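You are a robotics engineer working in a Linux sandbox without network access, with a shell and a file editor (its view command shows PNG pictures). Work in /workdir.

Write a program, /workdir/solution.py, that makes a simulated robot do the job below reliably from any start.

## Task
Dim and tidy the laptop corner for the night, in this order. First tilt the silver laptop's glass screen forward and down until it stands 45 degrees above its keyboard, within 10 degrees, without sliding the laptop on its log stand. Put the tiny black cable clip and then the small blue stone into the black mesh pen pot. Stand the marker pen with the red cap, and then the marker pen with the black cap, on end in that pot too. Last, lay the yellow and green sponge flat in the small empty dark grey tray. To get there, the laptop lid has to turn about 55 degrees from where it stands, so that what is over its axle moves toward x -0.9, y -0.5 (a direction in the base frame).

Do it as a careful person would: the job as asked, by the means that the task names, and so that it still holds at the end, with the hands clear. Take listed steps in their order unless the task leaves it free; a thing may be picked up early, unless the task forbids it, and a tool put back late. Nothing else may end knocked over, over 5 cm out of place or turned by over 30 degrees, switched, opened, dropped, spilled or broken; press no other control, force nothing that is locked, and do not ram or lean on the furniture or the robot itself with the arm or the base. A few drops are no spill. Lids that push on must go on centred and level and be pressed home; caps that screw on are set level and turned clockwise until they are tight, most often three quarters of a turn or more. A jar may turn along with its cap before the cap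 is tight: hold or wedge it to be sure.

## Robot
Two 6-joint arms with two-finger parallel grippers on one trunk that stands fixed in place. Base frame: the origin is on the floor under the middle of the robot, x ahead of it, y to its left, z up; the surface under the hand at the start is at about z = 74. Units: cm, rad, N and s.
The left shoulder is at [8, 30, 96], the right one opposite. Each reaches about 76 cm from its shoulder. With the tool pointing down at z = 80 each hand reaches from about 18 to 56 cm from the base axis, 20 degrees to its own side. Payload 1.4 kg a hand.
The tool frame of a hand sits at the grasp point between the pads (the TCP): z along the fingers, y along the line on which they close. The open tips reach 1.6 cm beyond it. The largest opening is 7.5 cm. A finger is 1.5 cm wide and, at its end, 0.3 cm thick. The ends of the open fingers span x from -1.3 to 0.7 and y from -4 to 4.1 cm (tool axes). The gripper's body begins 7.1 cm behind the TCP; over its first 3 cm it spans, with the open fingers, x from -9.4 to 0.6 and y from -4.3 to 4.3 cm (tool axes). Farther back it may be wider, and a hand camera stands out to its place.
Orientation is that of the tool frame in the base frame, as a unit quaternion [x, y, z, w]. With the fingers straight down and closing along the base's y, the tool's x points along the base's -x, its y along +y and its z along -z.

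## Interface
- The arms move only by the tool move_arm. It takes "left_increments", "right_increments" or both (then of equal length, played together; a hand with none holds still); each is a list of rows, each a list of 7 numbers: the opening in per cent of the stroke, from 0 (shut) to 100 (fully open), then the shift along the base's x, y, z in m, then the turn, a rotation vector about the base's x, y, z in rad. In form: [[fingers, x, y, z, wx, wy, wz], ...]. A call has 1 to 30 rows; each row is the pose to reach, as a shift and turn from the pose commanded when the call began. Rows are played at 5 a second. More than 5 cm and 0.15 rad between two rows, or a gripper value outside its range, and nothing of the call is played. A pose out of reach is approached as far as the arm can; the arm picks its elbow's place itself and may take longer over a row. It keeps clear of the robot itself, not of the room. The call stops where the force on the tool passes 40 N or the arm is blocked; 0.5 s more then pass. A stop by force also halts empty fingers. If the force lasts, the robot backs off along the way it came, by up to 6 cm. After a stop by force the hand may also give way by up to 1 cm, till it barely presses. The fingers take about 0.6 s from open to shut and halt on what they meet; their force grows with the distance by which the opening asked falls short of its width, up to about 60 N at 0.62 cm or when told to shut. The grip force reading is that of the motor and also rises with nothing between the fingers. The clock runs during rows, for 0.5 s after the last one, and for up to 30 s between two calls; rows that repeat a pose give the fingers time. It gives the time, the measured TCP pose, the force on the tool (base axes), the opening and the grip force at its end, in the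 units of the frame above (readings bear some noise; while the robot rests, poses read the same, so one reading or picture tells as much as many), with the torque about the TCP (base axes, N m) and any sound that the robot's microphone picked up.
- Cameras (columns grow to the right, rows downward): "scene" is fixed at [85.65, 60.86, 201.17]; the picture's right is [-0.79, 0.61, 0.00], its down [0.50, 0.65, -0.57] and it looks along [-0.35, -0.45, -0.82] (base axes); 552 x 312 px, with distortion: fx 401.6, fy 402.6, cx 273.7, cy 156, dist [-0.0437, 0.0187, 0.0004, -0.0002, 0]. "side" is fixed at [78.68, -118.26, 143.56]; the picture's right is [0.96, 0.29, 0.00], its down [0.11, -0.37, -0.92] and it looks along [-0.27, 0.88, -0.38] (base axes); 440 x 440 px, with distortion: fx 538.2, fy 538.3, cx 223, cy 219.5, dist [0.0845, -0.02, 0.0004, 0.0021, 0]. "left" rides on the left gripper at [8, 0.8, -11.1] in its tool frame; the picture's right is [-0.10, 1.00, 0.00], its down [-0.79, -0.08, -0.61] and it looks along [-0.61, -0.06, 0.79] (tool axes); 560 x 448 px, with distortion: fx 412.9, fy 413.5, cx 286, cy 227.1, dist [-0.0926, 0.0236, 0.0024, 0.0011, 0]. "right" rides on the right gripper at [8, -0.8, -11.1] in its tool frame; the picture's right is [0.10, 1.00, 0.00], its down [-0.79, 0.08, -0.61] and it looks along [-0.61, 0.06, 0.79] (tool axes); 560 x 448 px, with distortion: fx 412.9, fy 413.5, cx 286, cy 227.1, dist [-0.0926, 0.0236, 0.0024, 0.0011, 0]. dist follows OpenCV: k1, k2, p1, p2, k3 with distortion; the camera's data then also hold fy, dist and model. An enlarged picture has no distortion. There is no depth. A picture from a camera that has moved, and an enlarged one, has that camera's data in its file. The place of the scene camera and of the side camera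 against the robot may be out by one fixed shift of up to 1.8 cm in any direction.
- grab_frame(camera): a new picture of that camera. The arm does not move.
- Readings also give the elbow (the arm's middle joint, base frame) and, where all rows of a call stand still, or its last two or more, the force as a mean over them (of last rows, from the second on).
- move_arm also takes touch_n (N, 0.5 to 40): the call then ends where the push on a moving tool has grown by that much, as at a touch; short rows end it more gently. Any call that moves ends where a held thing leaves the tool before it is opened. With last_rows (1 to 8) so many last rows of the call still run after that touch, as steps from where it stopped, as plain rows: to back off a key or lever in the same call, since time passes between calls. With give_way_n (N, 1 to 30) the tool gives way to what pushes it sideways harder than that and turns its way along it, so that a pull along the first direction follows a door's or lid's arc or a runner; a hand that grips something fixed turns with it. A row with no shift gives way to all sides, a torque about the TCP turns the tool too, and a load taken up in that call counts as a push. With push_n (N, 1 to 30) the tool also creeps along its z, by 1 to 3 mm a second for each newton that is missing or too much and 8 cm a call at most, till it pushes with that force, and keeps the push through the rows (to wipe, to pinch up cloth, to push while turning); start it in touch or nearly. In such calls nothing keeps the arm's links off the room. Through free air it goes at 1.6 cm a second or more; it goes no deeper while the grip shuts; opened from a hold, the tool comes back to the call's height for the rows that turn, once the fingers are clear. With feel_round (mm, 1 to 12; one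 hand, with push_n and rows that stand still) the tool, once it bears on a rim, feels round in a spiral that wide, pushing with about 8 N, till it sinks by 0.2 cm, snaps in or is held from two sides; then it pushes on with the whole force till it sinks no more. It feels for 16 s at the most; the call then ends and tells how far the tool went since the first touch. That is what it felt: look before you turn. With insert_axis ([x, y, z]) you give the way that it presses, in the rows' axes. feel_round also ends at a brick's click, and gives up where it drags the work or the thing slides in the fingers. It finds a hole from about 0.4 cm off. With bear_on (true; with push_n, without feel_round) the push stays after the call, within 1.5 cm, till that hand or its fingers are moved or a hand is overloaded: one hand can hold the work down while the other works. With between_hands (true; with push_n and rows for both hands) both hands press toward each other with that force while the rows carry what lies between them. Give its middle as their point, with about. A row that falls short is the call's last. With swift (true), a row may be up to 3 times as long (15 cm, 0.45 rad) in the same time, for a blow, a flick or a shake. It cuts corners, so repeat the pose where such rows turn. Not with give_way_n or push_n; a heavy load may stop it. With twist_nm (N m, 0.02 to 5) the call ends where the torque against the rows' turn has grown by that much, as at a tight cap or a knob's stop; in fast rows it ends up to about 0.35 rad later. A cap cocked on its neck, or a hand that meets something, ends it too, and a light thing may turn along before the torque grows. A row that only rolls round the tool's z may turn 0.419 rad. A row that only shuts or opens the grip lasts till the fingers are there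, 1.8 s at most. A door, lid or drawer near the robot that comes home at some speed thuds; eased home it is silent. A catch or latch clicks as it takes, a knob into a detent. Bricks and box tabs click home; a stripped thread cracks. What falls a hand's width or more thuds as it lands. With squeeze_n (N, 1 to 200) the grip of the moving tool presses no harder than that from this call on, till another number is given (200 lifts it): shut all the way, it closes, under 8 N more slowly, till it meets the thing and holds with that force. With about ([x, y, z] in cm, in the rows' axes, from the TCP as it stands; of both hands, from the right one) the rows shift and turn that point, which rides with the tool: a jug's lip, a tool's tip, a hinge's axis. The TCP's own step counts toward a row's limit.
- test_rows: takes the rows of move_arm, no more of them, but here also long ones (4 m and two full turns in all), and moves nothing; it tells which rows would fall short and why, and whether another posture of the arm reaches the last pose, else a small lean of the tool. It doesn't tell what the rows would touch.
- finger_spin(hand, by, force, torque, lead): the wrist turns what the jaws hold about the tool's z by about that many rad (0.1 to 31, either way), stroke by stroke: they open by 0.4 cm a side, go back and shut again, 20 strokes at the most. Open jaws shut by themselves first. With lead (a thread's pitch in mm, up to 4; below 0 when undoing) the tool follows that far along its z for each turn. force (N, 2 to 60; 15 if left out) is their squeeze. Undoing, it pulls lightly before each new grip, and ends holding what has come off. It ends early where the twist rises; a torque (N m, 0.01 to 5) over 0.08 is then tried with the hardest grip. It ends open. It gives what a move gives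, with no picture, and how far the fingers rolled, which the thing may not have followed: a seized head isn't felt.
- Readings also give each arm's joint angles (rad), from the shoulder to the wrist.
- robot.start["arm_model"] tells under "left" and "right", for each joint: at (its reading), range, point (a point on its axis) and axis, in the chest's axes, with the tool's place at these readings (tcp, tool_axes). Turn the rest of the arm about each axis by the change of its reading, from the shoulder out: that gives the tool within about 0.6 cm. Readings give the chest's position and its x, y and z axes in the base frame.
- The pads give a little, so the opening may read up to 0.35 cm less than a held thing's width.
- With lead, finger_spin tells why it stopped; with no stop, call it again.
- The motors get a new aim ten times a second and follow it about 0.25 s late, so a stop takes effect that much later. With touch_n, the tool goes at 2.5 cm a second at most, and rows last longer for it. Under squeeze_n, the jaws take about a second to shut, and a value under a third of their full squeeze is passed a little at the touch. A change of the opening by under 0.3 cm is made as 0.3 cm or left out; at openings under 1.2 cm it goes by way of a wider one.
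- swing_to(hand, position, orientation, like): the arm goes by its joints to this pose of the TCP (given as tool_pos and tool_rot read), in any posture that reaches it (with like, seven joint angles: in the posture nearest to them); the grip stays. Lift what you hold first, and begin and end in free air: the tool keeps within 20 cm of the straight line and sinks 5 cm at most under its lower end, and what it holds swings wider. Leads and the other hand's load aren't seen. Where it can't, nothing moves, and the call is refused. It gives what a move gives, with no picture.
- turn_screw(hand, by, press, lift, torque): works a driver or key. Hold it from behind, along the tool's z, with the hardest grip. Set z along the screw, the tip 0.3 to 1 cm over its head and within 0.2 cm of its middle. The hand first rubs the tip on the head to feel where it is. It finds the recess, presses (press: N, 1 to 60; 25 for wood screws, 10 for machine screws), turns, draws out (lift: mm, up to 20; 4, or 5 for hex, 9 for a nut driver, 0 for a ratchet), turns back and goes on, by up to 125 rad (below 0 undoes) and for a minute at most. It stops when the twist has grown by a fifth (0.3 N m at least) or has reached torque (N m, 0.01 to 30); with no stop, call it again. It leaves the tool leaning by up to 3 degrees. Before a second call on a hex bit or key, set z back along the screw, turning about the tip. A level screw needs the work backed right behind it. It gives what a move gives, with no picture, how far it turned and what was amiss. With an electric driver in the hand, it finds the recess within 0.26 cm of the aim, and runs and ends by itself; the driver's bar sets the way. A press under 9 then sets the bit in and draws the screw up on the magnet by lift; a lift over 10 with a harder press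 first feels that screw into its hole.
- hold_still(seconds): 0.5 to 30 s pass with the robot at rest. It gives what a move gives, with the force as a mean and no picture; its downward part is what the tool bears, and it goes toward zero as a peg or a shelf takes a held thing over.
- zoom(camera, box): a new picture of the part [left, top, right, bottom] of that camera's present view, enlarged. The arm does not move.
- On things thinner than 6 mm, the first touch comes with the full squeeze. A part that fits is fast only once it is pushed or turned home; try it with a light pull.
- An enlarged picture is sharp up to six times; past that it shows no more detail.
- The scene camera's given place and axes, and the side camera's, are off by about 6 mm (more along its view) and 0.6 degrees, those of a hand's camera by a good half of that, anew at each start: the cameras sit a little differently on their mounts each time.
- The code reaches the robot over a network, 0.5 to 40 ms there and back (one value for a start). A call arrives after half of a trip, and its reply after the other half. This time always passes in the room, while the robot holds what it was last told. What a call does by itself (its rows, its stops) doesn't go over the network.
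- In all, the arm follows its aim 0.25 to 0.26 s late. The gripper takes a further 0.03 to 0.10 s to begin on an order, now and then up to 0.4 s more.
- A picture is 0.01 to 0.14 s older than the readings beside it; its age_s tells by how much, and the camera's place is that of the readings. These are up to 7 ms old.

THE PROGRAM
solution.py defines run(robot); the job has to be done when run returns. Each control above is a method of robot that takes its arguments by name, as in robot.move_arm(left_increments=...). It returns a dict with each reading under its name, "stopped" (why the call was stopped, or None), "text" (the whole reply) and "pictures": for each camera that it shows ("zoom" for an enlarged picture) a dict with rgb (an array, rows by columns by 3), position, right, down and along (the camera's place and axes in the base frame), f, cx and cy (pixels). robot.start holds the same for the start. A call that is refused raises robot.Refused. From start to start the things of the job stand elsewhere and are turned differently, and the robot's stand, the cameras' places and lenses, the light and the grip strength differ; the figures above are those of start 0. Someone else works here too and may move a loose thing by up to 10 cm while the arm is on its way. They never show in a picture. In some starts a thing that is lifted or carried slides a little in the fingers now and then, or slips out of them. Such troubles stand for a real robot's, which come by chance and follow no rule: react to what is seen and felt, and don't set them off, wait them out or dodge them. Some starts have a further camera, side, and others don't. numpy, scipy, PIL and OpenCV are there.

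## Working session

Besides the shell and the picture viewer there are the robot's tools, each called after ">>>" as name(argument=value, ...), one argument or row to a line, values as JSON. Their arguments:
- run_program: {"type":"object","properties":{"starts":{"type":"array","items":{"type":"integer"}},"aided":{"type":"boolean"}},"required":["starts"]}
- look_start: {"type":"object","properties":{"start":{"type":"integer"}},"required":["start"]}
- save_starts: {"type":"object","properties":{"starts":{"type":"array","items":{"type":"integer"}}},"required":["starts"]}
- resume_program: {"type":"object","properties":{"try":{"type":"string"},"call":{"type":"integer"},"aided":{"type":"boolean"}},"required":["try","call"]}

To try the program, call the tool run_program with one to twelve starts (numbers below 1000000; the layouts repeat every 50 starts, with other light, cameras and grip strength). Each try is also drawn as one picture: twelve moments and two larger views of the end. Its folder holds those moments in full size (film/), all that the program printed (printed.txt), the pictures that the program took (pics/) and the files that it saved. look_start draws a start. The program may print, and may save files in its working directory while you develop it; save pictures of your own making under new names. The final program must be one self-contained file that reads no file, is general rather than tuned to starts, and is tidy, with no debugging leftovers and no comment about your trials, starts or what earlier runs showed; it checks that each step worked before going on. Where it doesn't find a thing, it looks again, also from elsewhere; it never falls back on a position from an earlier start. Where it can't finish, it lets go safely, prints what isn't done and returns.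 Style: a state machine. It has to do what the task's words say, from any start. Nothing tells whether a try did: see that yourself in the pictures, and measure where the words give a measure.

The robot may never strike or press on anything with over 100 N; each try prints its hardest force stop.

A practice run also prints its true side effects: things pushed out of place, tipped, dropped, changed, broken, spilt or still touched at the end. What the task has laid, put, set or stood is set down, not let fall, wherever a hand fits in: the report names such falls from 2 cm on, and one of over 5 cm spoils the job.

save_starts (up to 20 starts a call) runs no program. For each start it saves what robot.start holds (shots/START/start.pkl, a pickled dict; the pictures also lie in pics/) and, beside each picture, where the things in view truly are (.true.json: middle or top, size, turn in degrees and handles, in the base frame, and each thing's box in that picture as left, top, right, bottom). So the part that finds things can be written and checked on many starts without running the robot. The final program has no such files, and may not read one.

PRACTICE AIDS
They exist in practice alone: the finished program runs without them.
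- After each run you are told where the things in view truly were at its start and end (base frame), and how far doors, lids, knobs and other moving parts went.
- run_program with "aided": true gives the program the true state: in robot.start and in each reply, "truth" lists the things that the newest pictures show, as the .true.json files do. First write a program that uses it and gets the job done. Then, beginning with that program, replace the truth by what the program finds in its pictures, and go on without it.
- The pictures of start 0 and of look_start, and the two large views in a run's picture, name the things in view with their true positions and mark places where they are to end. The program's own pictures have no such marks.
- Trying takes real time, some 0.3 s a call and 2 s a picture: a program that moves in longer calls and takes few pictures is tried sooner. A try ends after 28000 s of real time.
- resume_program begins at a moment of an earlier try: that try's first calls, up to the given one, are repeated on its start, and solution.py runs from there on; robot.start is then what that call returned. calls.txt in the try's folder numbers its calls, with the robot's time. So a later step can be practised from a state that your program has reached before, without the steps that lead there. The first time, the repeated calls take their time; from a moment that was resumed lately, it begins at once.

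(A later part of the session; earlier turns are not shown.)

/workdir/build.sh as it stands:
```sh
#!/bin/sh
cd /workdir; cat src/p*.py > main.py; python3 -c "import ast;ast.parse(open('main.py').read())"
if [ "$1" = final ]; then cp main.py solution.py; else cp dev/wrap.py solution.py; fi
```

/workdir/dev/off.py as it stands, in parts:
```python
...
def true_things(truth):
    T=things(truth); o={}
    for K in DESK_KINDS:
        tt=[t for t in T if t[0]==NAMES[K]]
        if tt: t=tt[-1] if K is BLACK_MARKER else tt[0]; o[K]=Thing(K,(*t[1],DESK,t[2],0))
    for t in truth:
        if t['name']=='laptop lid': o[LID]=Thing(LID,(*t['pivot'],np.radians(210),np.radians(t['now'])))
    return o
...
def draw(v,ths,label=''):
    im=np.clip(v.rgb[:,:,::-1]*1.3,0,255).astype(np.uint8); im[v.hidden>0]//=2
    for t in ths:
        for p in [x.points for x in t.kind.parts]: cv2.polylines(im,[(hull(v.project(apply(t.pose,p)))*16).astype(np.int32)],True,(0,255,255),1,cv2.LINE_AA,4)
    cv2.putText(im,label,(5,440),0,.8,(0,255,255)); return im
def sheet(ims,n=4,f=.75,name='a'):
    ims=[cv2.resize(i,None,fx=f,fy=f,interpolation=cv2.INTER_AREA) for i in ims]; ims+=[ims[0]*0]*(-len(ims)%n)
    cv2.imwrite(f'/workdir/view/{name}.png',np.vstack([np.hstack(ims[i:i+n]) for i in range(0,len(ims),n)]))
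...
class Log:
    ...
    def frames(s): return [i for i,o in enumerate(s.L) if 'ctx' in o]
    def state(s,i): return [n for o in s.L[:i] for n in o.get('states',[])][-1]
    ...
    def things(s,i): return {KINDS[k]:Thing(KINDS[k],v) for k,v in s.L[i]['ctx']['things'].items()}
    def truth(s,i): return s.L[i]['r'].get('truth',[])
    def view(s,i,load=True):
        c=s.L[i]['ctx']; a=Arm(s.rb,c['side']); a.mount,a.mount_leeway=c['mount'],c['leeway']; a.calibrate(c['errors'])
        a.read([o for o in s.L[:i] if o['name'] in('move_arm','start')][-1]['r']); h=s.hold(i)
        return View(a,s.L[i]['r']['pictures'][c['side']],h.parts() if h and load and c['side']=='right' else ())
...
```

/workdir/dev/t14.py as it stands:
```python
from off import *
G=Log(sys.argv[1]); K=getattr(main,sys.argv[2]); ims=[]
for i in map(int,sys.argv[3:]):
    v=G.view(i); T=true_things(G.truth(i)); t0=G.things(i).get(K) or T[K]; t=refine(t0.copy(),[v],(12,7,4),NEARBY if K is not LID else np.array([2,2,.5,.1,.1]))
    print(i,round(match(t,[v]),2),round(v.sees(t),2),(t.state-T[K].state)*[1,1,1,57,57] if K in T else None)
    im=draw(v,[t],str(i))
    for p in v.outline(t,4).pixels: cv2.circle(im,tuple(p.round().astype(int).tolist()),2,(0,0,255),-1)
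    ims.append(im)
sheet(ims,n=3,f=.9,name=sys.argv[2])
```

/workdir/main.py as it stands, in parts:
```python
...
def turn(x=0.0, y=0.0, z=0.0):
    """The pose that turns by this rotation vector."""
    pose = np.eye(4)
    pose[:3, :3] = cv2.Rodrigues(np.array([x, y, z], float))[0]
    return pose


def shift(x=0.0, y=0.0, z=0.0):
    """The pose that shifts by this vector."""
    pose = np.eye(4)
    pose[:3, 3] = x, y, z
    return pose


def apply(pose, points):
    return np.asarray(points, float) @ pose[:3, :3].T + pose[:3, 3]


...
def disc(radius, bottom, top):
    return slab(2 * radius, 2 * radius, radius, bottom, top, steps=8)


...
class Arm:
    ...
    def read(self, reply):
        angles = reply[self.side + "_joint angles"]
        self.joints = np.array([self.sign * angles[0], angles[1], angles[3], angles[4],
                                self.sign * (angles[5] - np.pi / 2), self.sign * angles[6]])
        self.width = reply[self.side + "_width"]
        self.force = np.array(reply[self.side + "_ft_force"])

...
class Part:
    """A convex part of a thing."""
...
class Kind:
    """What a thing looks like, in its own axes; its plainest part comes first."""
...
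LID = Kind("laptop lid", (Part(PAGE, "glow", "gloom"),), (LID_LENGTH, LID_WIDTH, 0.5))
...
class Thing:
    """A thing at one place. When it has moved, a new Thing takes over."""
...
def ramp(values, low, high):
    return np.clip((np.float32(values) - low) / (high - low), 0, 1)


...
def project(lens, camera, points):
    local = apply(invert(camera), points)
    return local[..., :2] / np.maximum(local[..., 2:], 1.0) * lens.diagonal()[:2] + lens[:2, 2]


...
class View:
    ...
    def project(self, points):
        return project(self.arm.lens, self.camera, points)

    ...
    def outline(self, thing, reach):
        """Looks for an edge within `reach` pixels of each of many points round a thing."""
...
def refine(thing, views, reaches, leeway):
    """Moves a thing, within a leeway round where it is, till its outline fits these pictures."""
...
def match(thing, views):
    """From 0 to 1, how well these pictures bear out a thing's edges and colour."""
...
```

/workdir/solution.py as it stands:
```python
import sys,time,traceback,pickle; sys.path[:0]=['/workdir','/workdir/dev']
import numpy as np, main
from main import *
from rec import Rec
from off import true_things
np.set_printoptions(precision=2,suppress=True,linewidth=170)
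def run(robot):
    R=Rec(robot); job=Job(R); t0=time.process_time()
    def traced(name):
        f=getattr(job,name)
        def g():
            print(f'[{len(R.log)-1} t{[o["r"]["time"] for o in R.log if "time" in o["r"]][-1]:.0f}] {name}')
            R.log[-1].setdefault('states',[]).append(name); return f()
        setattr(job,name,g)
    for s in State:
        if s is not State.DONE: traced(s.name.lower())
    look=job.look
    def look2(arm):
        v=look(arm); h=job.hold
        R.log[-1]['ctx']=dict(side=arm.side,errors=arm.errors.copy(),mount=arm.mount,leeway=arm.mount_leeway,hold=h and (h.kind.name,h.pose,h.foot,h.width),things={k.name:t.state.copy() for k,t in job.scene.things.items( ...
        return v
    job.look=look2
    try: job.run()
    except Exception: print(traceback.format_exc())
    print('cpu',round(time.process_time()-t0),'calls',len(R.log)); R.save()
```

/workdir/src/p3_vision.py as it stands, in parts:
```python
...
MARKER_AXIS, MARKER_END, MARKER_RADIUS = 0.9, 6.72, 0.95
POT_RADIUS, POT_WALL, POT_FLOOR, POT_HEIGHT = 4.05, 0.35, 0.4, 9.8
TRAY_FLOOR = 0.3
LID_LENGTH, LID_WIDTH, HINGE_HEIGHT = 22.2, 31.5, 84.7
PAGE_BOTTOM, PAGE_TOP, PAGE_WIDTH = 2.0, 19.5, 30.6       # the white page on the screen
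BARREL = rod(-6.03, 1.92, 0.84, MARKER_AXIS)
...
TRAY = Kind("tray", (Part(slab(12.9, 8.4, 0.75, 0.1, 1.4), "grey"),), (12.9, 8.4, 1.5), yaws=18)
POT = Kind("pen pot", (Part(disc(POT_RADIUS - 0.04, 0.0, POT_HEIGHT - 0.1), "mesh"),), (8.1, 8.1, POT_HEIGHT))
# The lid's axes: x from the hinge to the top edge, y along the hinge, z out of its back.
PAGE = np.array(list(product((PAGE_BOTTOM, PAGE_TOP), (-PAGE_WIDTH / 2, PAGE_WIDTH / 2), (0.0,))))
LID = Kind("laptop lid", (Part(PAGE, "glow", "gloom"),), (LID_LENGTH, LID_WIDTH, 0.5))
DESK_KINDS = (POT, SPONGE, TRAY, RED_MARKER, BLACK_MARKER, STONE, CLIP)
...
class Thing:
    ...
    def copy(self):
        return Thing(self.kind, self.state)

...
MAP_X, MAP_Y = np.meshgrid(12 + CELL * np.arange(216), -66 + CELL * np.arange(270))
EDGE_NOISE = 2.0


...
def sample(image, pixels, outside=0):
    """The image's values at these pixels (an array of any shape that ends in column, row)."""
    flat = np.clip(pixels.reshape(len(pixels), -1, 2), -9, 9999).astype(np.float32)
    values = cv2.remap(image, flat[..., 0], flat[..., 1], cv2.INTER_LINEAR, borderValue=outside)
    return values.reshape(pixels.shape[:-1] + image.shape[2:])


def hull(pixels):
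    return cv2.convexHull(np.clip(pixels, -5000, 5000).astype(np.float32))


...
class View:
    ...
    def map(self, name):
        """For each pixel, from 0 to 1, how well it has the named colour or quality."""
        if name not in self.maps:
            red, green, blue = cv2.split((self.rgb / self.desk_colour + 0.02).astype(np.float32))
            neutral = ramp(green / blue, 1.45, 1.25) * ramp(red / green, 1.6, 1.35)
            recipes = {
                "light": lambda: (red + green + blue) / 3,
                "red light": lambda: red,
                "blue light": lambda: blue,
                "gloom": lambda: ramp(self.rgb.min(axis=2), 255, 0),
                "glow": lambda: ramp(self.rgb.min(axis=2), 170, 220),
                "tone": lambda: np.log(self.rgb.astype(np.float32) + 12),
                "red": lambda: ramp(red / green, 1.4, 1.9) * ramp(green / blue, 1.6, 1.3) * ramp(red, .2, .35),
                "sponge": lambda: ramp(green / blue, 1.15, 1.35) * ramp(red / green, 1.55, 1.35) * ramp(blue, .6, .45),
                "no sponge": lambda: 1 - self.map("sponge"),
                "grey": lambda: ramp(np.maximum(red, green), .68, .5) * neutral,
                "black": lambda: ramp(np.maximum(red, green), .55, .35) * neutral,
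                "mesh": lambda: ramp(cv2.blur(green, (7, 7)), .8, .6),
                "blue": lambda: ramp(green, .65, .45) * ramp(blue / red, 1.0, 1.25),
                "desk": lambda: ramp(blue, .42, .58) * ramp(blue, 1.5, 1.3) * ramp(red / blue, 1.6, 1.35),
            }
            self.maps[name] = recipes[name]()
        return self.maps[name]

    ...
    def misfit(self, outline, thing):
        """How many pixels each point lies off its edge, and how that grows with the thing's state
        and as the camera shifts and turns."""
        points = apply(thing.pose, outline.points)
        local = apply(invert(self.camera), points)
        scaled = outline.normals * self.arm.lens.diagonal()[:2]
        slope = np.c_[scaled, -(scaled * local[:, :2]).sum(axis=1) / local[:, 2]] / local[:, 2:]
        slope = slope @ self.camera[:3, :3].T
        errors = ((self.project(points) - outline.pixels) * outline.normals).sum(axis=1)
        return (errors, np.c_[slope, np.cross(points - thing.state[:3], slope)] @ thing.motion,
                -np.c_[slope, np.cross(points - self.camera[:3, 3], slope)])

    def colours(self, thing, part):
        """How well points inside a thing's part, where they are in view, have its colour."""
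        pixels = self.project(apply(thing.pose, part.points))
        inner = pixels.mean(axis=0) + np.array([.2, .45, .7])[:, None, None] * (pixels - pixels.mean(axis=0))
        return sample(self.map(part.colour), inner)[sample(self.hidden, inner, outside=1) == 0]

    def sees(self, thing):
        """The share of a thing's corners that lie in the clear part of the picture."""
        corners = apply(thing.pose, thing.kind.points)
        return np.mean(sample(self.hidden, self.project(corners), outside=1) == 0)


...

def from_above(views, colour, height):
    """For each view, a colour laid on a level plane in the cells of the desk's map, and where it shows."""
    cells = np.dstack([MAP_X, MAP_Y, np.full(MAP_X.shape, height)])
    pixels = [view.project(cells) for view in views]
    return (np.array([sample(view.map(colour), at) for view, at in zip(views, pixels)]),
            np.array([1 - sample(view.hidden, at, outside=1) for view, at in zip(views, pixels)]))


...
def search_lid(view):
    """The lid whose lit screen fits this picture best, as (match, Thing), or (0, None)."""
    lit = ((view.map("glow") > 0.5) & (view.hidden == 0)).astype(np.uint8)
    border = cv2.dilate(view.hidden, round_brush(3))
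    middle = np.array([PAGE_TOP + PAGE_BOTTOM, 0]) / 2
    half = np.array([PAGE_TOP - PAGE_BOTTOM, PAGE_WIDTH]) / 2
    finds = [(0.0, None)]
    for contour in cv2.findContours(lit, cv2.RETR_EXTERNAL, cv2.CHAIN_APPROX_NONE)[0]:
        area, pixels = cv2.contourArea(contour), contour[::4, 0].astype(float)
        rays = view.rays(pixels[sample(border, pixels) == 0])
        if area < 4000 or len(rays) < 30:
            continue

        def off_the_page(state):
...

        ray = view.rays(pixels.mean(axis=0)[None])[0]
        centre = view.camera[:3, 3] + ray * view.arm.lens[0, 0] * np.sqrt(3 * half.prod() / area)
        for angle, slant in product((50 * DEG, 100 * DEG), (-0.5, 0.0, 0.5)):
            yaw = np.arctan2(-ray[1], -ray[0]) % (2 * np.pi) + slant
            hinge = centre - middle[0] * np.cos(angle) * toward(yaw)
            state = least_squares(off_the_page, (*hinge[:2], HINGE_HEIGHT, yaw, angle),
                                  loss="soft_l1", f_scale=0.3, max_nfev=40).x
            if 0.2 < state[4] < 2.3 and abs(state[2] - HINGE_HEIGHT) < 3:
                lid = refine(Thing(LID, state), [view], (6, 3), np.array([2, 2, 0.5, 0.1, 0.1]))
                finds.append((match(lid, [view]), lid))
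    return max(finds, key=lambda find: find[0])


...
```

View /workdir/view/POT.png

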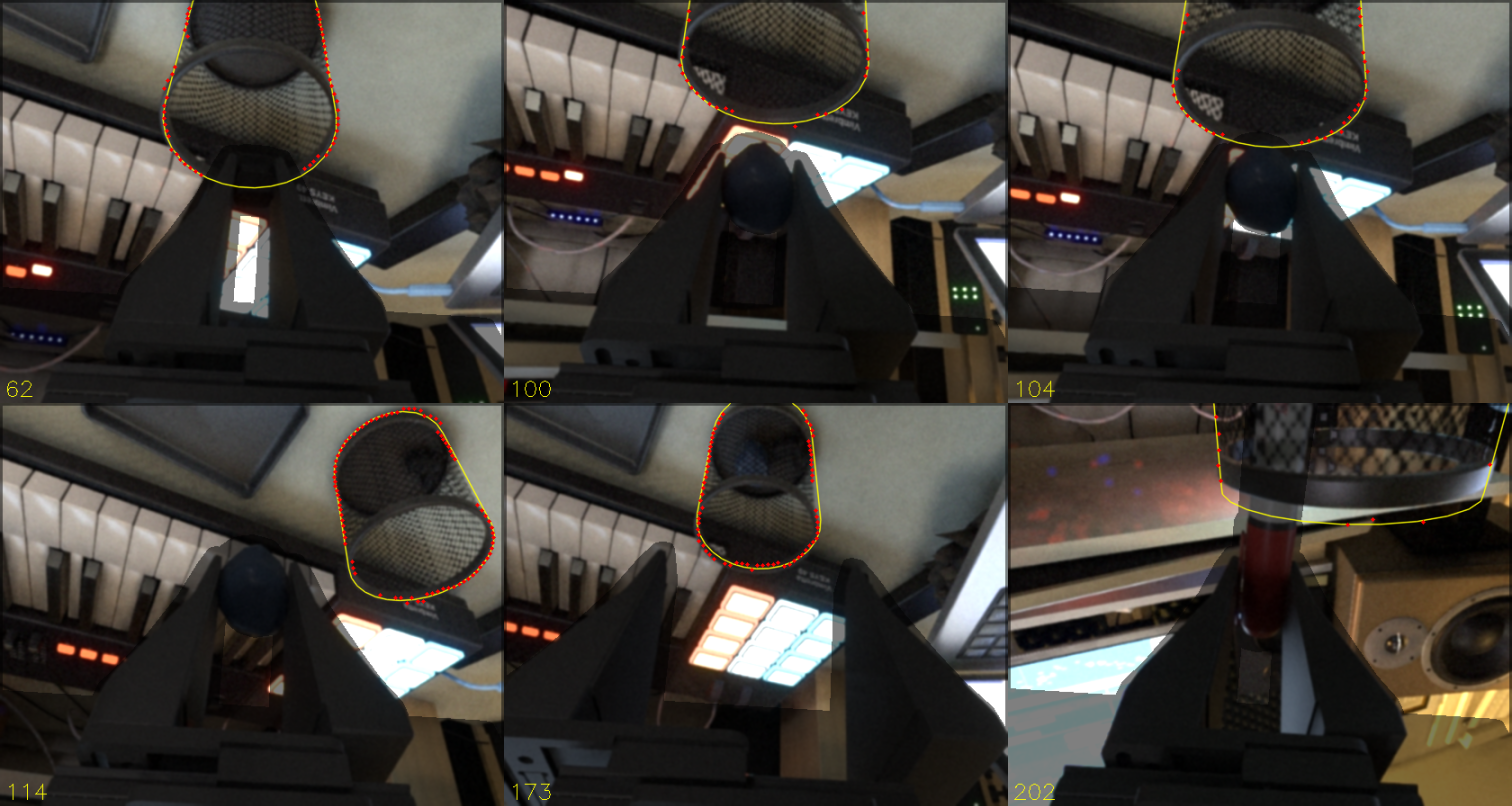

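View /workdir/view/LID.png

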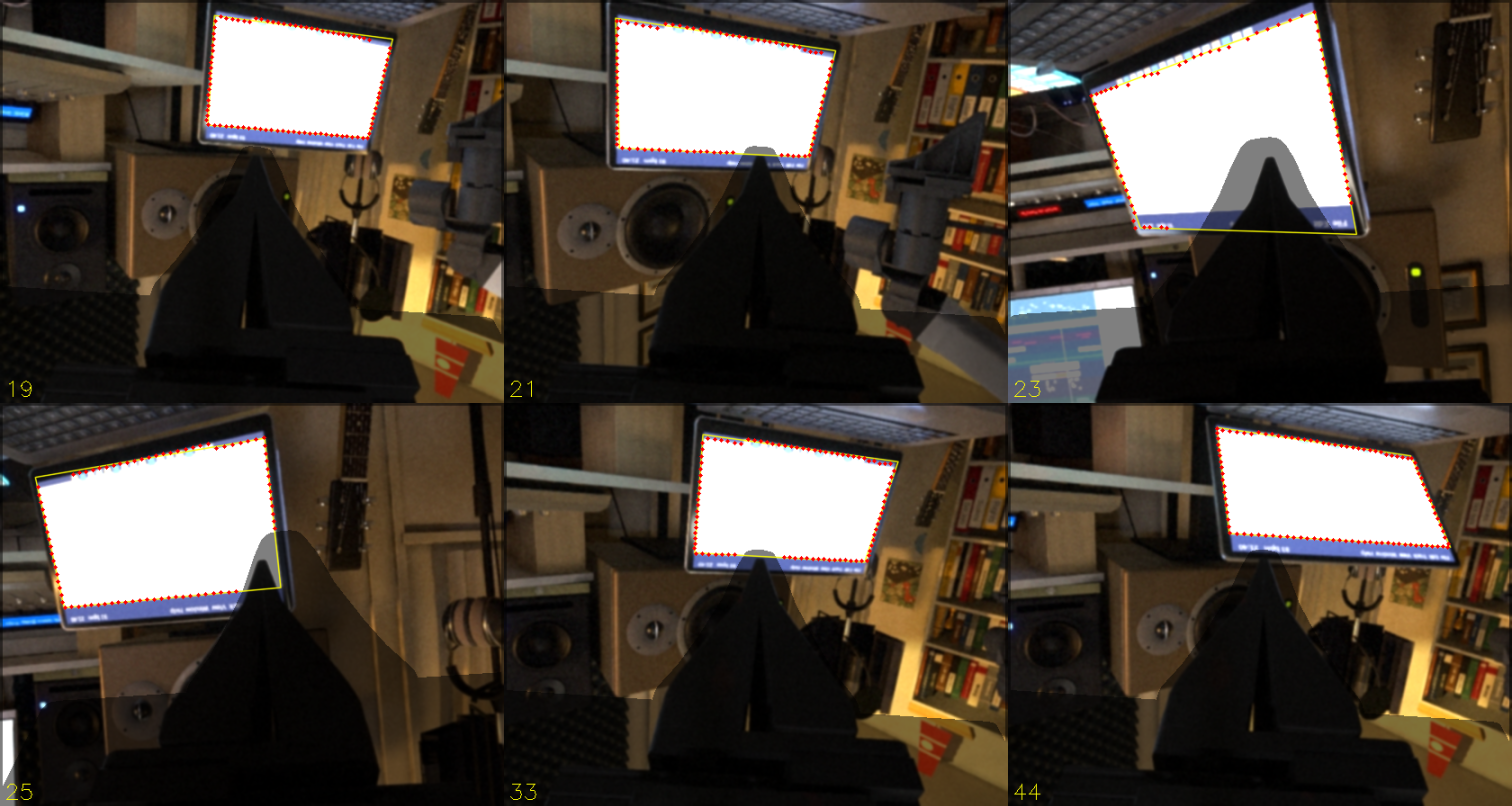

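```bash
cd /workdir/dev && cat > t15.py <<'E'
from off import *
G=Log('013_start1'); V=[]
for i in (19,21,23,25,33,44):
    v=G.view(i); T=true_things(G.truth(i))[LID]
    b=v.rgb[...,2]; v.maps['gloom']=ramp(b,170,0)
    K=Kind('d',(Part(np.array(list(product((1.8,21.4),(-15.3,15.3),(0.,)))),'glow','gloom'),),LID.size)
    t=refine(Thing(LID,G.things(i).get(LID,T).state if i!=44 else T.state),[v],(20,12,7,4),np.array([3,3,1,.2,.2])); t.kind=K
    refine(t,[v],(16,12,7,4),np.array([3,3,1,.3,.3])); o=v.outline(t,4); V.append((v,T,o,t))
    print(i,'bar',v.rgb[tuple(v.project(apply(t.pose,(20.6,-7,0))).astype(int)[::-1])],'dock',v.rgb[tuple(v.project(apply(t.pose,(2.4,-14,0))).astype(int)[::-1])],(t.state-T.state)*[1,1,1,57,57],len(o.points),round(match(t,[v]),2))
def res(x):
    b,t,w,z=x[:4]; r=[z/.2]
    for k,(v,T,o,_) in enumerate(V):
        d=x[4+6*k:10+6*k]; cam=shift(*d[:3])@v.camera@turn(*d[3:]); p=o.points*[1,w/30.6,0]; p[:,0]=b+(p[:,0]-1.8)*(t-b)/19.6; p[:,2]=z
        r+=list(((project(v.arm.lens,cam,apply(T.pose,p))-o.pixels)*o.normals).sum(1)/2); s=1 if v.arm.side=='right' else 3
        r+=list(d[:3]/[.7*s,1.5*s,.4*s])+list(d[3:]/(.012*s))
    return np.array(r)
f=least_squares(res,np.r_[1.8,21.4,30.6,0,np.zeros(36)],loss='soft_l1'); print(f.x[:4],np.median(abs(f.fun))*2); print(f.x[4:].reshape(-1,6)*[1,1,1,57,57,57])
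E
python3 t15.py
```

```text
19 bar [126 136 189] dock [ 76  85 125] [-2.14 -2.57  0.73  4.54  5.59] 98 0.87
21 bar [23 22 23] dock [ 88  97 140] [-2.56 -2.95  1.14  2.18  5.85] 90 0.85
23 bar [11  9  9] dock [72 73 92] [-5.75  1.36 -0.21  3.93  4.41] 67 0.82
25 bar [116 121 162] dock [176 174 196] [-0.25  1.27  0.57  2.87  1.16] 83 0.82
33 bar [114 125 172] dock [ 89 100 147] [-0.75 -1.15  0.46  2.05  4.26] 90 0.9
44 bar [153 164 203] dock [ 87  95 130] [-0.02 -0.64 -0.05 -0.11 -1.52] 94 0.96
[ 1.98 21.62 32.11 -0.05] 0.21144844143136515
[[ 0.13  0.93 -0.03  0.01 -0.49 -0.39]
 [ 0.13  0.79 -0.12  0.53 -0.12 -0.54]
 [ 3.3   0.37  0.07 -2.58 -2.91  2.16]
 [-0.82  4.08 -0.66 -1.02 -6.25  0.08]
 [-0.31 -1.13  0.02 -0.06  0.57 -0.16]
 [ 0.01 -1.53  0.23 -0.27  1.06 -0.01]]
```

```bash
cd /workdir && python3 - <<'E'
def sub(path,a,b,n=1):
    s=open(path).read(); assert s.count(a)>=1,(path,a); open(path,'w').write(s.replace(a,b,n))
p='src/p3_vision.py'
sub(p,'LID_LENGTH, LID_WIDTH, HINGE_HEIGHT = 22.2, 31.5, 84.7','LID_LENGTH, LID_WIDTH, HINGE_HEIGHT = 22.2, 33.0, 84.7')
sub(p,'PAGE_BOTTOM, PAGE_TOP, PAGE_WIDTH = 2.0, 19.5, 30.6       # the white page on the screen','SCREEN_BOTTOM, SCREEN_TOP, SCREEN_WIDTH = 2.0, 21.6, 32.1\nPAGE_BOTTOM, PAGE_TOP = 2.6, 19.9                         # the white page on the screen')
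sub(p,'''PAGE = np.array(list(product((PAGE_BOTTOM, PAGE_TOP), (-PAGE_WIDTH / 2, PAGE_WIDTH / 2), (0.0,))))
LID = Kind("laptop lid", (Part(PAGE, "glow", "gloom"),)''','''SCREEN = np.array(list(product((SCREEN_BOTTOM, SCREEN_TOP), (-SCREEN_WIDTH / 2, SCREEN_WIDTH / 2), (0.0,))))
LID = Kind("laptop lid", (Part(SCREEN, "glow", "gloom"),)''')
sub(p,'"gloom": lambda: ramp(self.rgb.min(axis=2), 255, 0),','"gloom": lambda: ramp(self.rgb[..., 2], 150, 0),')
sub(p,'PAGE_BOTTOM, PAGE_WIDTH]) / 2','PAGE_BOTTOM, SCREEN_WIDTH]) / 2')
sub(p,'''            if 0.2 < state[4] < 2.3 and abs(state[2] - HINGE_HEIGHT) < 3:
                lid = refine(Thing(LID, state), [view], (6, 3), np.array([2, 2, 0.5, 0.1, 0.1]))''','''            if 0.2 < state[4] < 2.3 and abs(state[2] - HINGE_HEIGHT) < 3:
                state[3] %= 2 * np.pi
                lid = refine(Thing(LID, state), [view], (12, 7, 4), np.array([3, 3, 1.5, 0.2, 0.2]))''')
sub(p,'''POT = Kind("pen pot", (Part(disc(POT_RADIUS - 0.04, 0.0, POT_HEIGHT - 0.1), "mesh"),), (8.1, 8.1, POT_HEIGHT))''',
'''POT = Kind("pen pot", (Part(disc(POT_RADIUS, 0.0, 0.9), "mesh"), Part(disc(POT_RADIUS, 9.2, POT_HEIGHT), "mesh")),
           (8.1, 8.1, POT_HEIGHT))''')
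E
./build.sh; cd dev; python3 t14.py 013_start1 POT 62 100 104 114 173 202 60 72 208; cat > t16.py <<'E'
from off import *
G=Log(sys.argv[1])
for i in G.frames():
    if 'lid' not in G.state(i): continue
    v=G.view(i); T=true_things(G.truth(i)); q,l=search_lid(v); print(i,v.arm.side,round(q,2),l and (l.state-T[LID].state)*[1,1,1,57,57])
E
python3 t16.py 013_start1
```

```text
62 0.62 0.71 [  0.07   1.53   0.21 -35.25   0.02]
100 0.25 0.46 [  0.11   1.63   0.07 -34.88   0.07]
104 0.46 0.54 [ -0.13   1.39  -0.1  -50.08   0.08]
114 0.62 1.0 [  0.08   1.28  -0.01 -49.14   0.08]
173 0.31 0.9 [ -0.58   1.13  -0.04 -36.46   0.12]
202 0.17 0.41 [-0.09  0.95  0.02  3.64  0.13]
60 0.59 0.96 [  0.04   1.54   0.05 -31.42   0.02]
72 0.67 0.94 [  0.14   1.4   -0.06 -39.77   0.03]
208 0.65 1.0 [  0.24   1.42  -0.06 -19.41   0.13]
19 right 0.99 [-1.15 -0.93  0.14  0.33  1.01]
21 right 0.96 [-0.86 -0.92  0.6  -0.26  0.77]
23 left 0.85 [-2.46 -0.05 -1.39  4.04  4.69]
25 left 1.0 [0.47 0.95 0.31 6.31 0.76]
33 right 0.96 [ 0.31  0.46  0.03 -1.17  0.41]
44 right 0.99 [ 0.71  0.66 -0.45 -1.36  0.53]
```

View /workdir/view/POT.png

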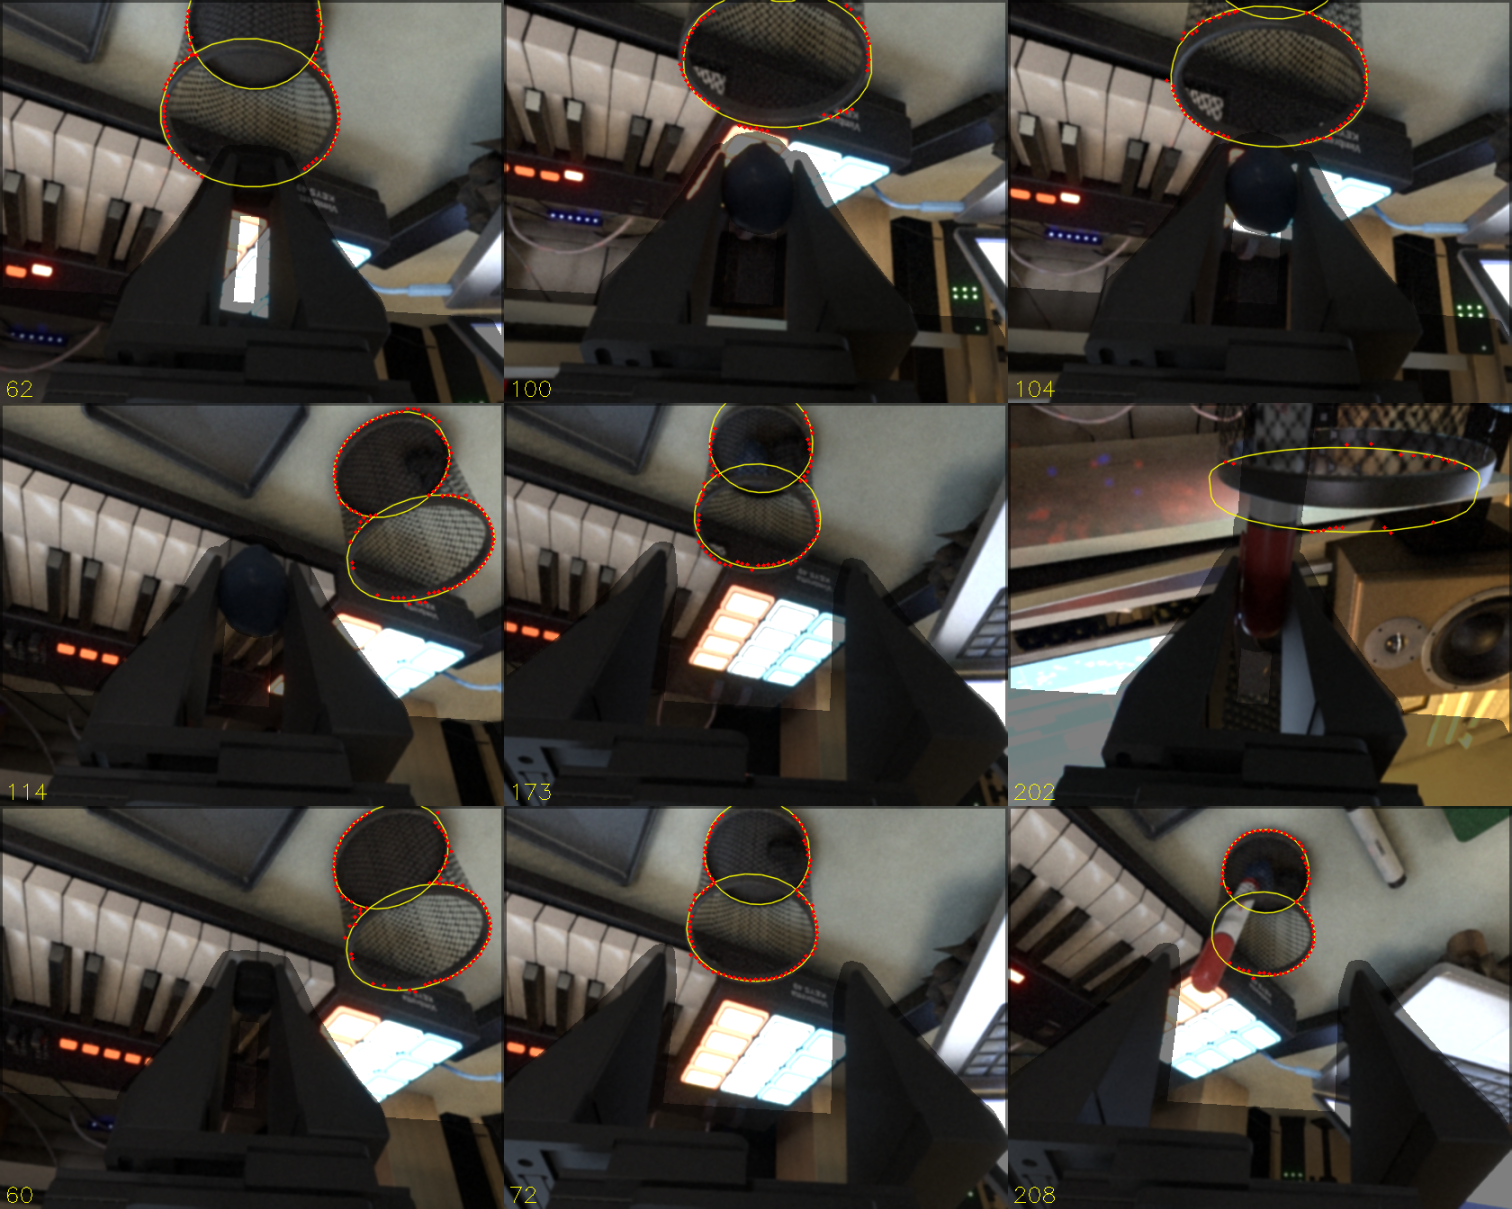

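```bash
cd /workdir && python3 - <<'E'
def sub(path,a,b,n=1):
    s=open(path).read(); assert s.count(a)>=1,(path,a); open(path,'w').write(s.replace(a,b,n))
p='src/p3_vision.py'
sub(p,'POT_RADIUS, POT_WALL, POT_FLOOR, POT_HEIGHT = 4.05, 0.35, 0.4, 9.8','POT_RADIUS, POT_WALL, POT_FLOOR, POT_RIM, POT_HEIGHT = 4.05, 0.35, 0.4, 9.2, 9.8')
sub(p,'disc(POT_RADIUS, 9.2, POT_HEIGHT)','disc(POT_RADIUS, POT_RIM, POT_HEIGHT)')
sub(p,'''                "red": lambda''','''                "slope": lambda: slope(np.log(red + green + blue + 0.1)),
                "red": lambda''')
sub(p,'''def hull(pixels):''','''def slope(image):
    smooth = cv2.GaussianBlur(image, (0, 0), 1.2)
    return np.dstack([cv2.Sobel(smooth, -1, *order) / 8 for order in ((1, 0), (0, 1))])


def hull(pixels):''')
sub(p,'''        slope = np.c_[scaled, -(scaled * local[:, :2]).sum(axis=1) / local[:, 2]] / local[:, 2:]
        slope = slope @ self.camera[:3, :3].T
        errors = ((self.project(points) - outline.pixels) * outline.normals).sum(axis=1)
        return (errors, np.c_[slope, np.cross(points - thing.state[:3], slope)] @ thing.motion,
                -np.c_[slope, np.cross(points - self.camera[:3, 3], slope)])
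''','''        rate = np.c_[scaled, -(scaled * local[:, :2]).sum(axis=1) / local[:, 2]] / local[:, 2:]
        rate = rate @ self.camera[:3, :3].T
        errors = ((self.project(points) - outline.pixels) * outline.normals).sum(axis=1)
        return (errors, np.c_[rate, np.cross(points - thing.state[:3], rate)] @ thing.motion,
                -np.c_[rate, np.cross(points - self.camera[:3, 3], rate)])

    def rim_edges(self, place, offsets):
        """For a pot at each offset from a place: how many short arcs of its rim's two edges show as
        edges, and how many are in view."""
        angles = np.linspace(0, 2 * np.pi, 120, endpoint=False)
        rings = place + np.array([np.c_[radius * np.cos(angles), radius * np.sin(angles), np.full(120, z)]
                                  for radius in (POT_RADIUS, POT_RADIUS - POT_WALL) for z in (POT_RIM, POT_HEIGHT)])
        pixels = self.project(rings)
        normals = np.gradient(pixels.mean(axis=0), axis=0)[:, ::-1] * [1, -1]
        normals /= np.linalg.norm(normals, axis=1, keepdims=True) + 1e-6
        order = (pixels * normals).sum(axis=2).argsort(axis=0)
        at = self.project(rings[order[[0, -1]], np.arange(120)] + offsets[:, None, None])
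        shown = (sample(self.hidden, at, outside=1) == 0).reshape(len(offsets), -1, 5).all(axis=2)
        rise = (sample(self.map("slope"), at) * normals).sum(axis=3).reshape(len(offsets), -1, 5).mean(axis=2)
        return (np.tanh(np.abs(rise) / 0.04) * shown).sum(axis=1), shown.sum(axis=1)
''')
sub(p,'''def from_above(''','''def fit_rim(pot, views, span, lift=0.0):
    """Moves the pot, by up to `span` sideways and `lift` up or down, to where these pictures show its
    rim best, and tells from 0 to 1 how well they show it there."""
    for step in (0.16, 0.05):
        level, upright = (step * np.arange(-round(limit / step), round(limit / step) + 1) for limit in (span, lift))
        offsets = np.array(list(product(level, level, upright)))
        edges, shown = np.sum([view.rim_edges(pot.state[:3], offsets) for view in views], axis=0)
        quality = edges / (shown + 4)
        pot.state[:3] += offsets[quality.argmax()]
        span, lift = 0.2, min(lift, 0.15)
    return quality.max()


def from_above(''')
E
./build.sh; cd dev; cat > t17.py <<'E'
from off import *
G=Log(sys.argv[1]); ims=[]; show=[int(a) for a in sys.argv[2:]]
for i in show or G.frames():
    v=G.view(i); T=true_things(G.truth(i)); t0=G.things(i).get(POT)
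    if t0 is None or POT not in T or v.sees(t0)<.2: continue
    t=t0.copy(); tt=time.time(); q=fit_rim(t,[v],1.5,1.2 if G.state(i)=='stand' else .35); tt=time.time()-tt; f=[]
    for d in ((4,0),(0,4),(-4,-2)):
        u=t0.copy(); u.state[:2]+=d; f.append(fit_rim(u,[v],1.5,1.2 if G.state(i)=='stand' else .35))
    print(i,G.state(i),round(q,2),'false',np.array(f),(t.state-T[POT].state)[:3],round(tt,1))
    ims.append(draw(v,[t],str(i)))
if show: sheet(ims,n=3,f=.9)
E
python3 t17.py 013_start1 | awk 'NR<14 || NR>42'
```

```text
46 approach 0.0 false [0.  0.  0.2] [-1.69 -0.26 -0.48] 0.3
60 aim 0.8 false [0.6 0.5 0.5] [-0.12  1.29  0.31] 0.1
62 put_in 0.77 false [0.47 0.35 0.48] [-0.1   1.46  0.4 ] 0.1
72 check_pot 0.78 false [0.57 0.44 0.52] [-0.05  1.35  0.33] 0.1
74 check_pot 0.83 false [0.56 0.61 0.56] [-0.25  1.53  0.31] 0.1
88 aim 0.81 false [0.55 0.52 0.48] [-0.09  1.16  0.21] 0.1
90 put_in 0.78 false [0.51 0.34 0.5 ] [0.03 1.26 0.28] 0.1
98 aim 0.86 false [0.54 0.54 0.51] [-0.06  1.19  0.31] 0.1
100 put_in 0.8 false [0.54 0.46 0.51] [-0.17  1.34 -0.02] 0.1
102 aim 0.8 false [0.61 0.56 0.47] [-0.12  1.07  0.15] 0.1
104 put_in 0.81 false [0.47 0.48 0.51] [-0.11  1.5  -0.14] 0.1
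106 aim 0.82 false [0.55 0.49 0.5 ] [0.05 1.29 0.23] 0.1
108 put_in 0.81 false [0.53 0.47 0.5 ] [-0.24  1.4  -0.01] 0.1
173 check_pot 0.8 false [0.57 0.46 0.58] [-0.17  1.24  0.26] 0.1
175 check_pot 0.77 false [0.64 0.51 0.51] [-0.2   1.47  0.42] 0.1
191 aim 0.84 false [0.54 0.51 0.51] [-0.04  1.01  0.21] 0.1
202 stand 0.75 false [0.68 0.62 0.67] [-0.41  1.63 -0.56] 0.8
206 check_pot 0.76 false [0.58 0.57 0.56] [0.01 1.52 0.23] 0.1
208 check_pot 0.77 false [0.58 0.44 0.49] [0.09 1.18 0.21] 0.1
210 approach 0.7 false [0.55 0.39 0.53] [0.04 1.51 0.3 ] 0.1
212 approach 0.57 false [0.46 0.55 0.52] [0.55 1.12 0.03] 0.1
218 aim 0.75 false [0.57 0.52 0.45] [0.11 1.34 0.14] 0.1
227 stand 0.73 false [0.68 0.62 0.64] [-0.17  0.96 -0.47] 0.5
231 check_pot 0.76 false [0.56 0.47 0.52] [0.05 1.28 0.21] 0.1
233 check_pot 0.78 false [0.6  0.47 0.49] [0.16 1.17 0.27] 0.1
235 approach 0.42 false [0.   0.26 0.62] [-1.07  0.2   0.25] 0.1
257 check_tray 0.72 false [0.62 0.53 0.61] [ 0.4   1.5  -0.48] 0.1
259 check_tray 0.64 false [0.61 0.61 0.62] [0.08 2.67 0.  ] 0.1
```

```bash
cd /workdir/dev; cat > t18.py <<'E'
from off import *
G=Log(sys.argv[1]); ims=[]
for i in map(int,sys.argv[2:]):
    v=G.view(i); t=G.things(i)[POT].copy(); q=fit_rim(t,[v],1.5,1.2 if G.state(i)=='stand' else .35)
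    an=np.linspace(0,2*np.pi,40); P=[v.project(t.state[:3]+np.c_[r*np.cos(an),r*np.sin(an),an*0+z]) for r in (POT_RADIUS,POT_RADIUS-POT_WALL) for z in (POT_RIM,POT_HEIGHT)]
    c=np.mean(P,(0,1)); k=700/(np.ptp(np.vstack(P)[:,0])+30); M=np.array([[k,0,370-k*c[0]],[0,k,260-k*c[1]]])
    rgb=cv2.undistort(G.L[i]['r']['pictures']['right']['rgb'],v.arm.lens,np.array(G.L[i]['r']['pictures']['right']['dist']))
    im=cv2.warpAffine(np.clip(255*(rgb[:,:,::-1]/255)**.6*1.4,0,255).astype(np.uint8),M,(740,520),flags=cv2.INTER_CUBIC)
    for p,col in zip(P,((0,0,255),(0,255,255),(255,0,0),(0,255,0))):
        for u in p@M[:,:2].T+M[:,2]: cv2.circle(im,tuple(u.round().astype(int).tolist()),2,col,-1)
    ims.append(im)
sheet(ims,n=2,f=1)
E
python3 t18.py 013_start1 62 114 202 227
```

```text
(no output)
```

View /workdir/view/a.png

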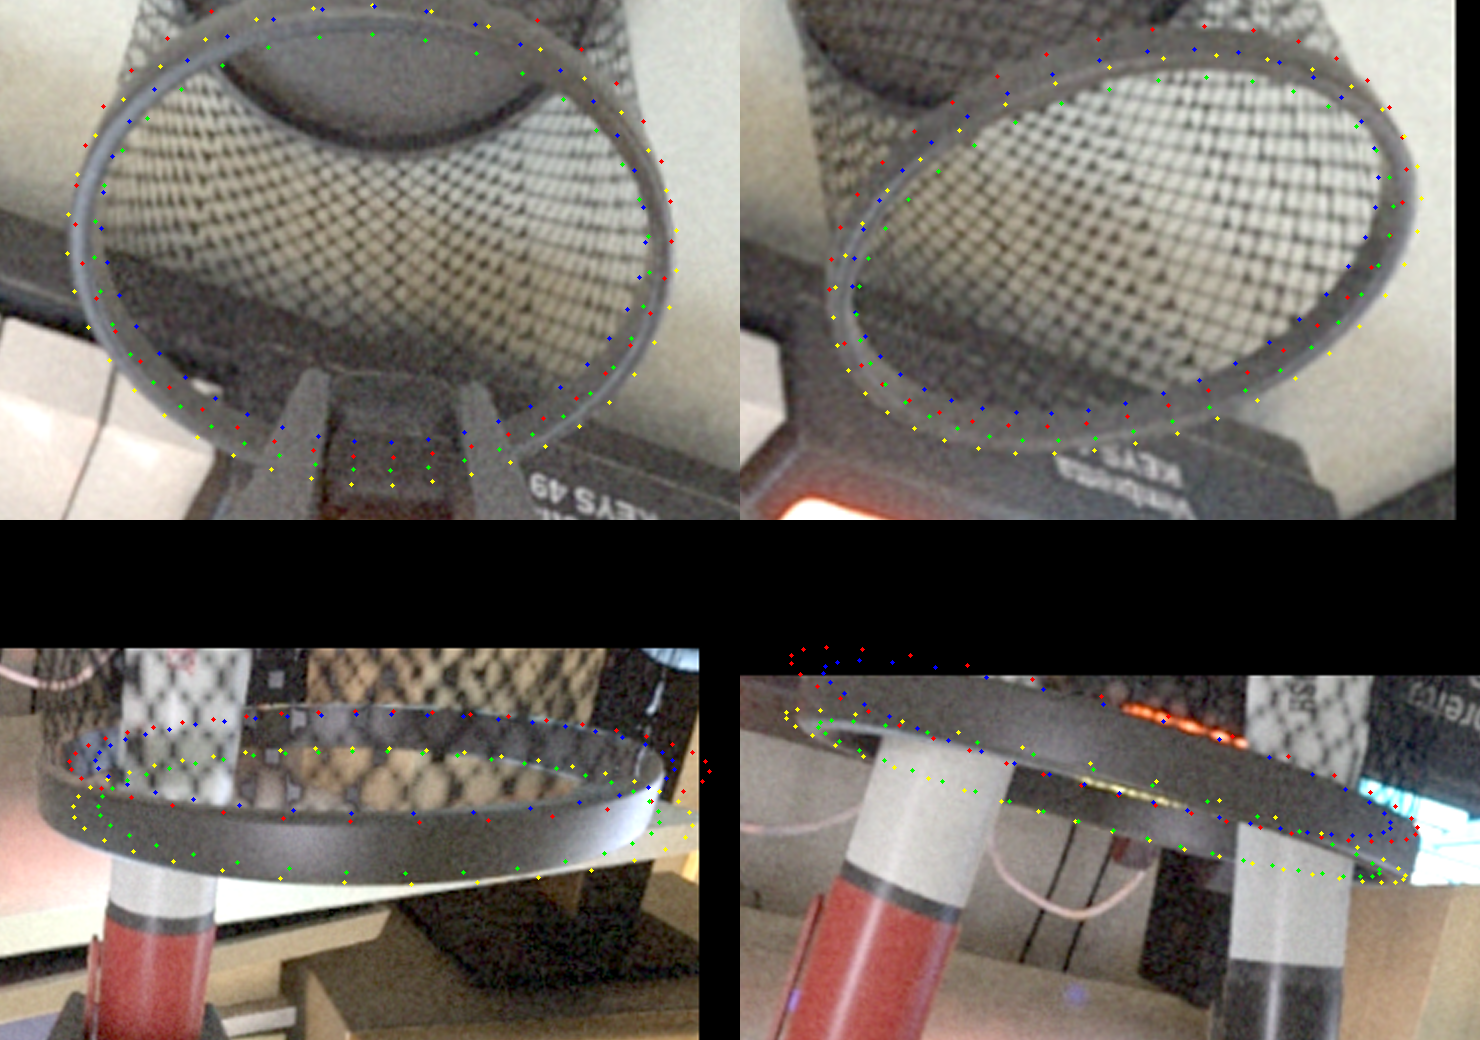

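```bash
cd /workdir && python3 - <<'E'
def sub(path,a,b,n=1):
    s=open(path).read(); assert s.count(a)>=1,(path,a); open(path,'w').write(s.replace(a,b,n))
p='src/p3_vision.py'
sub(p,'4.05, 0.35, 0.4, 9.2, 9.8','4.05, 0.22, 0.4, 9.15, 9.8')
s=open(p).read(); a=s.index('    def rim_edges'); b=s.index('    def colours')
s=s[:a]+'''    def rim_bands(self, place, offsets):
        """For a pot at each offset from a place: how many short arcs of its rim show as a plain band
        between two edges, and how many are in view."""
        angles = np.linspace(0, 2 * np.pi, 120, endpoint=False)
        rings = place + np.array([np.c_[radius * np.cos(angles), radius * np.sin(angles), np.full(120, z)]
                                  for radius in (POT_RADIUS, POT_RADIUS - POT_WALL) for z in (POT_RIM, POT_HEIGHT)])
        pixels = self.project(rings)
        normals = np.gradient(pixels.mean(axis=0), axis=0)[:, ::-1] * [1, -1]
        normals /= np.linalg.norm(normals, axis=1, keepdims=True) + 1e-6
        order = (pixels * normals).sum(axis=2).argsort(axis=0)
        at = self.project(rings[order[[0, -1]], np.arange(120)] + offsets[:, None, None])
        arcs = (len(offsets), 2, -1, 5)
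        shown = (sample(self.hidden, at, outside=1) == 0).reshape(arcs).all(axis=(1, 3))
        rise = (sample(self.map("slope"), at) * normals).sum(axis=3).reshape(arcs).mean(axis=3)
        band = sample(self.map("light"), at.mean(axis=1)).reshape(len(offsets), -1, 5)
        plain = ramp(band.max(axis=2), P[0], P[1]) * ramp(band.std(axis=2), P[2], P[3])
        return (np.tanh(np.abs(rise) / P[4]).prod(axis=1) ** P[5] * plain * shown).sum(axis=1), shown.sum(axis=1)

'''+s[b:]
s=s.replace('view.rim_edges','view.rim_bands').replace('edges, shown = np.sum([view.rim','bands, shown = np.sum([view.rim').replace('quality = edges / (shown + 4)','quality = bands / (shown + 2)')
s=s.replace('EDGE_NOISE = 2.0','EDGE_NOISE = 2.0\nP = [.8,.5,.08,.03,.04,1]')
open(p,'w').write(s)
E
./build.sh; cd dev; cat > t19.py <<'E'
from off import *
G=Log('013_start1'); ids=(60,62,72,74,100,104,114,173,175,191,208,231,233,202,227); V=[(G.view(i),G.things(i)[POT],true_things(G.truth(i))[POT],G.state(i)) for i in ids]
for P in ([.8,.5,.08,.03,.04,1],[.8,.5,.08,.03,.025,1],[.8,.5,.08,.03,.04,.5],[.8,.5,.05,.02,.025,1],[9,8,9,8,.025,1],[.6,.4,9,8,.025,1]):
    main.P[:]=P; o=[]
    for v,t0,T,st in V:
        t=t0.copy(); l=1.2 if st=='stand' else .35; q=fit_rim(t,[v],1.5,l); f=[]
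        for d in ((4,0),(0,4),(-4,-2)):
            u=t0.copy(); u.state[:2]+=d; f.append(fit_rim(u,[v],1.5,l))
        o.append((q,max(f),*(t.state-T.state)[:3]))
    print(P); print(np.array(o).T if P[4:]==[.04,1] or P[2:5]==[.08,.03,.025] else np.array(o).T[:2])
E
python3 t19.py
```

```text
[0.8, 0.5, 0.08, 0.03, 0.04, 1]
[[ 0.7   0.63  0.65  0.72  0.67  0.67  0.71  0.67  0.68  0.76  0.66  0.55  0.6   0.42  0.44]
 [ 0.28  0.22  0.24  0.38  0.21  0.2   0.25  0.34  0.36  0.27  0.21  0.22  0.2   0.39  0.42]
 [-0.02  0.1   0.06  0.1   0.3  -0.06  0.14  0.09 -0.04  0.12  0.31  0.15  0.32  1.38 -0.13]
 [ 1.44  1.56  1.3   1.48  1.6   1.44  1.32  1.29  1.47  1.23  1.45  1.28  1.38  2.41  0.85]
 [ 0.16  0.15  0.27  0.11 -0.33 -0.08 -0.05 -0.05  0.26 -0.06 -0.17  0.11  0.01 -0.35 -0.47]]
[0.8, 0.5, 0.08, 0.03, 0.025, 1]
[[ 0.79  0.73  0.77  0.82  0.79  0.76  0.79  0.77  0.79  0.85  0.74  0.63  0.66  0.51  0.47]
 [ 0.31  0.28  0.32  0.51  0.32  0.34  0.32  0.41  0.39  0.32  0.23  0.28  0.29  0.49  0.55]
 [-0.02  0.05  0.01  0.05  0.3  -0.01  0.13 -0.01 -0.09  0.12  0.26  0.1   0.37  1.18 -0.49]
 [ 1.44  1.56  1.25  1.48  1.6   1.44  1.26  1.24  1.52  1.23  1.4   1.28  1.38  2.21  0.8 ]
 [ 0.16  0.26  0.32  0.16 -0.33 -0.13  0.02  0.1   0.26 -0.06 -0.12  0.21  0.01 -0.35 -0.42]]
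[0.8, 0.5, 0.08, 0.03, 0.04, 0.5]
[[0.78 0.71 0.75 0.8  0.76 0.74 0.77 0.76 0.77 0.83 0.73 0.62 0.65 0.52 0.47]
 [0.32 0.28 0.33 0.51 0.31 0.35 0.33 0.38 0.4  0.32 0.25 0.32 0.31 0.5  0.52]]
[0.8, 0.5, 0.05, 0.02, 0.025, 1]
[[0.77 0.69 0.73 0.81 0.76 0.68 0.76 0.76 0.78 0.83 0.72 0.57 0.61 0.44 0.4 ]
 [0.27 0.25 0.28 0.44 0.27 0.26 0.3  0.3  0.38 0.28 0.22 0.24 0.24 0.45 0.5 ]]
[9, 8, 9, 8, 0.025, 1]
[[0.8  0.77 0.79 0.85 0.83 0.83 0.8  0.8  0.79 0.85 0.76 0.74 0.77 0.77 0.65]
 [0.48 0.53 0.49 0.62 0.49 0.47 0.53 0.55 0.51 0.5  0.57 0.51 0.59 0.69 0.63]]
[0.6, 0.4, 9, 8, 0.025, 1]
[[0.74 0.72 0.7  0.79 0.79 0.74 0.74 0.74 0.77 0.84 0.72 0.61 0.69 0.59 0.57]
 [0.32 0.37 0.31 0.52 0.39 0.4  0.34 0.37 0.41 0.37 0.28 0.3  0.33 0.64 0.58]]
```

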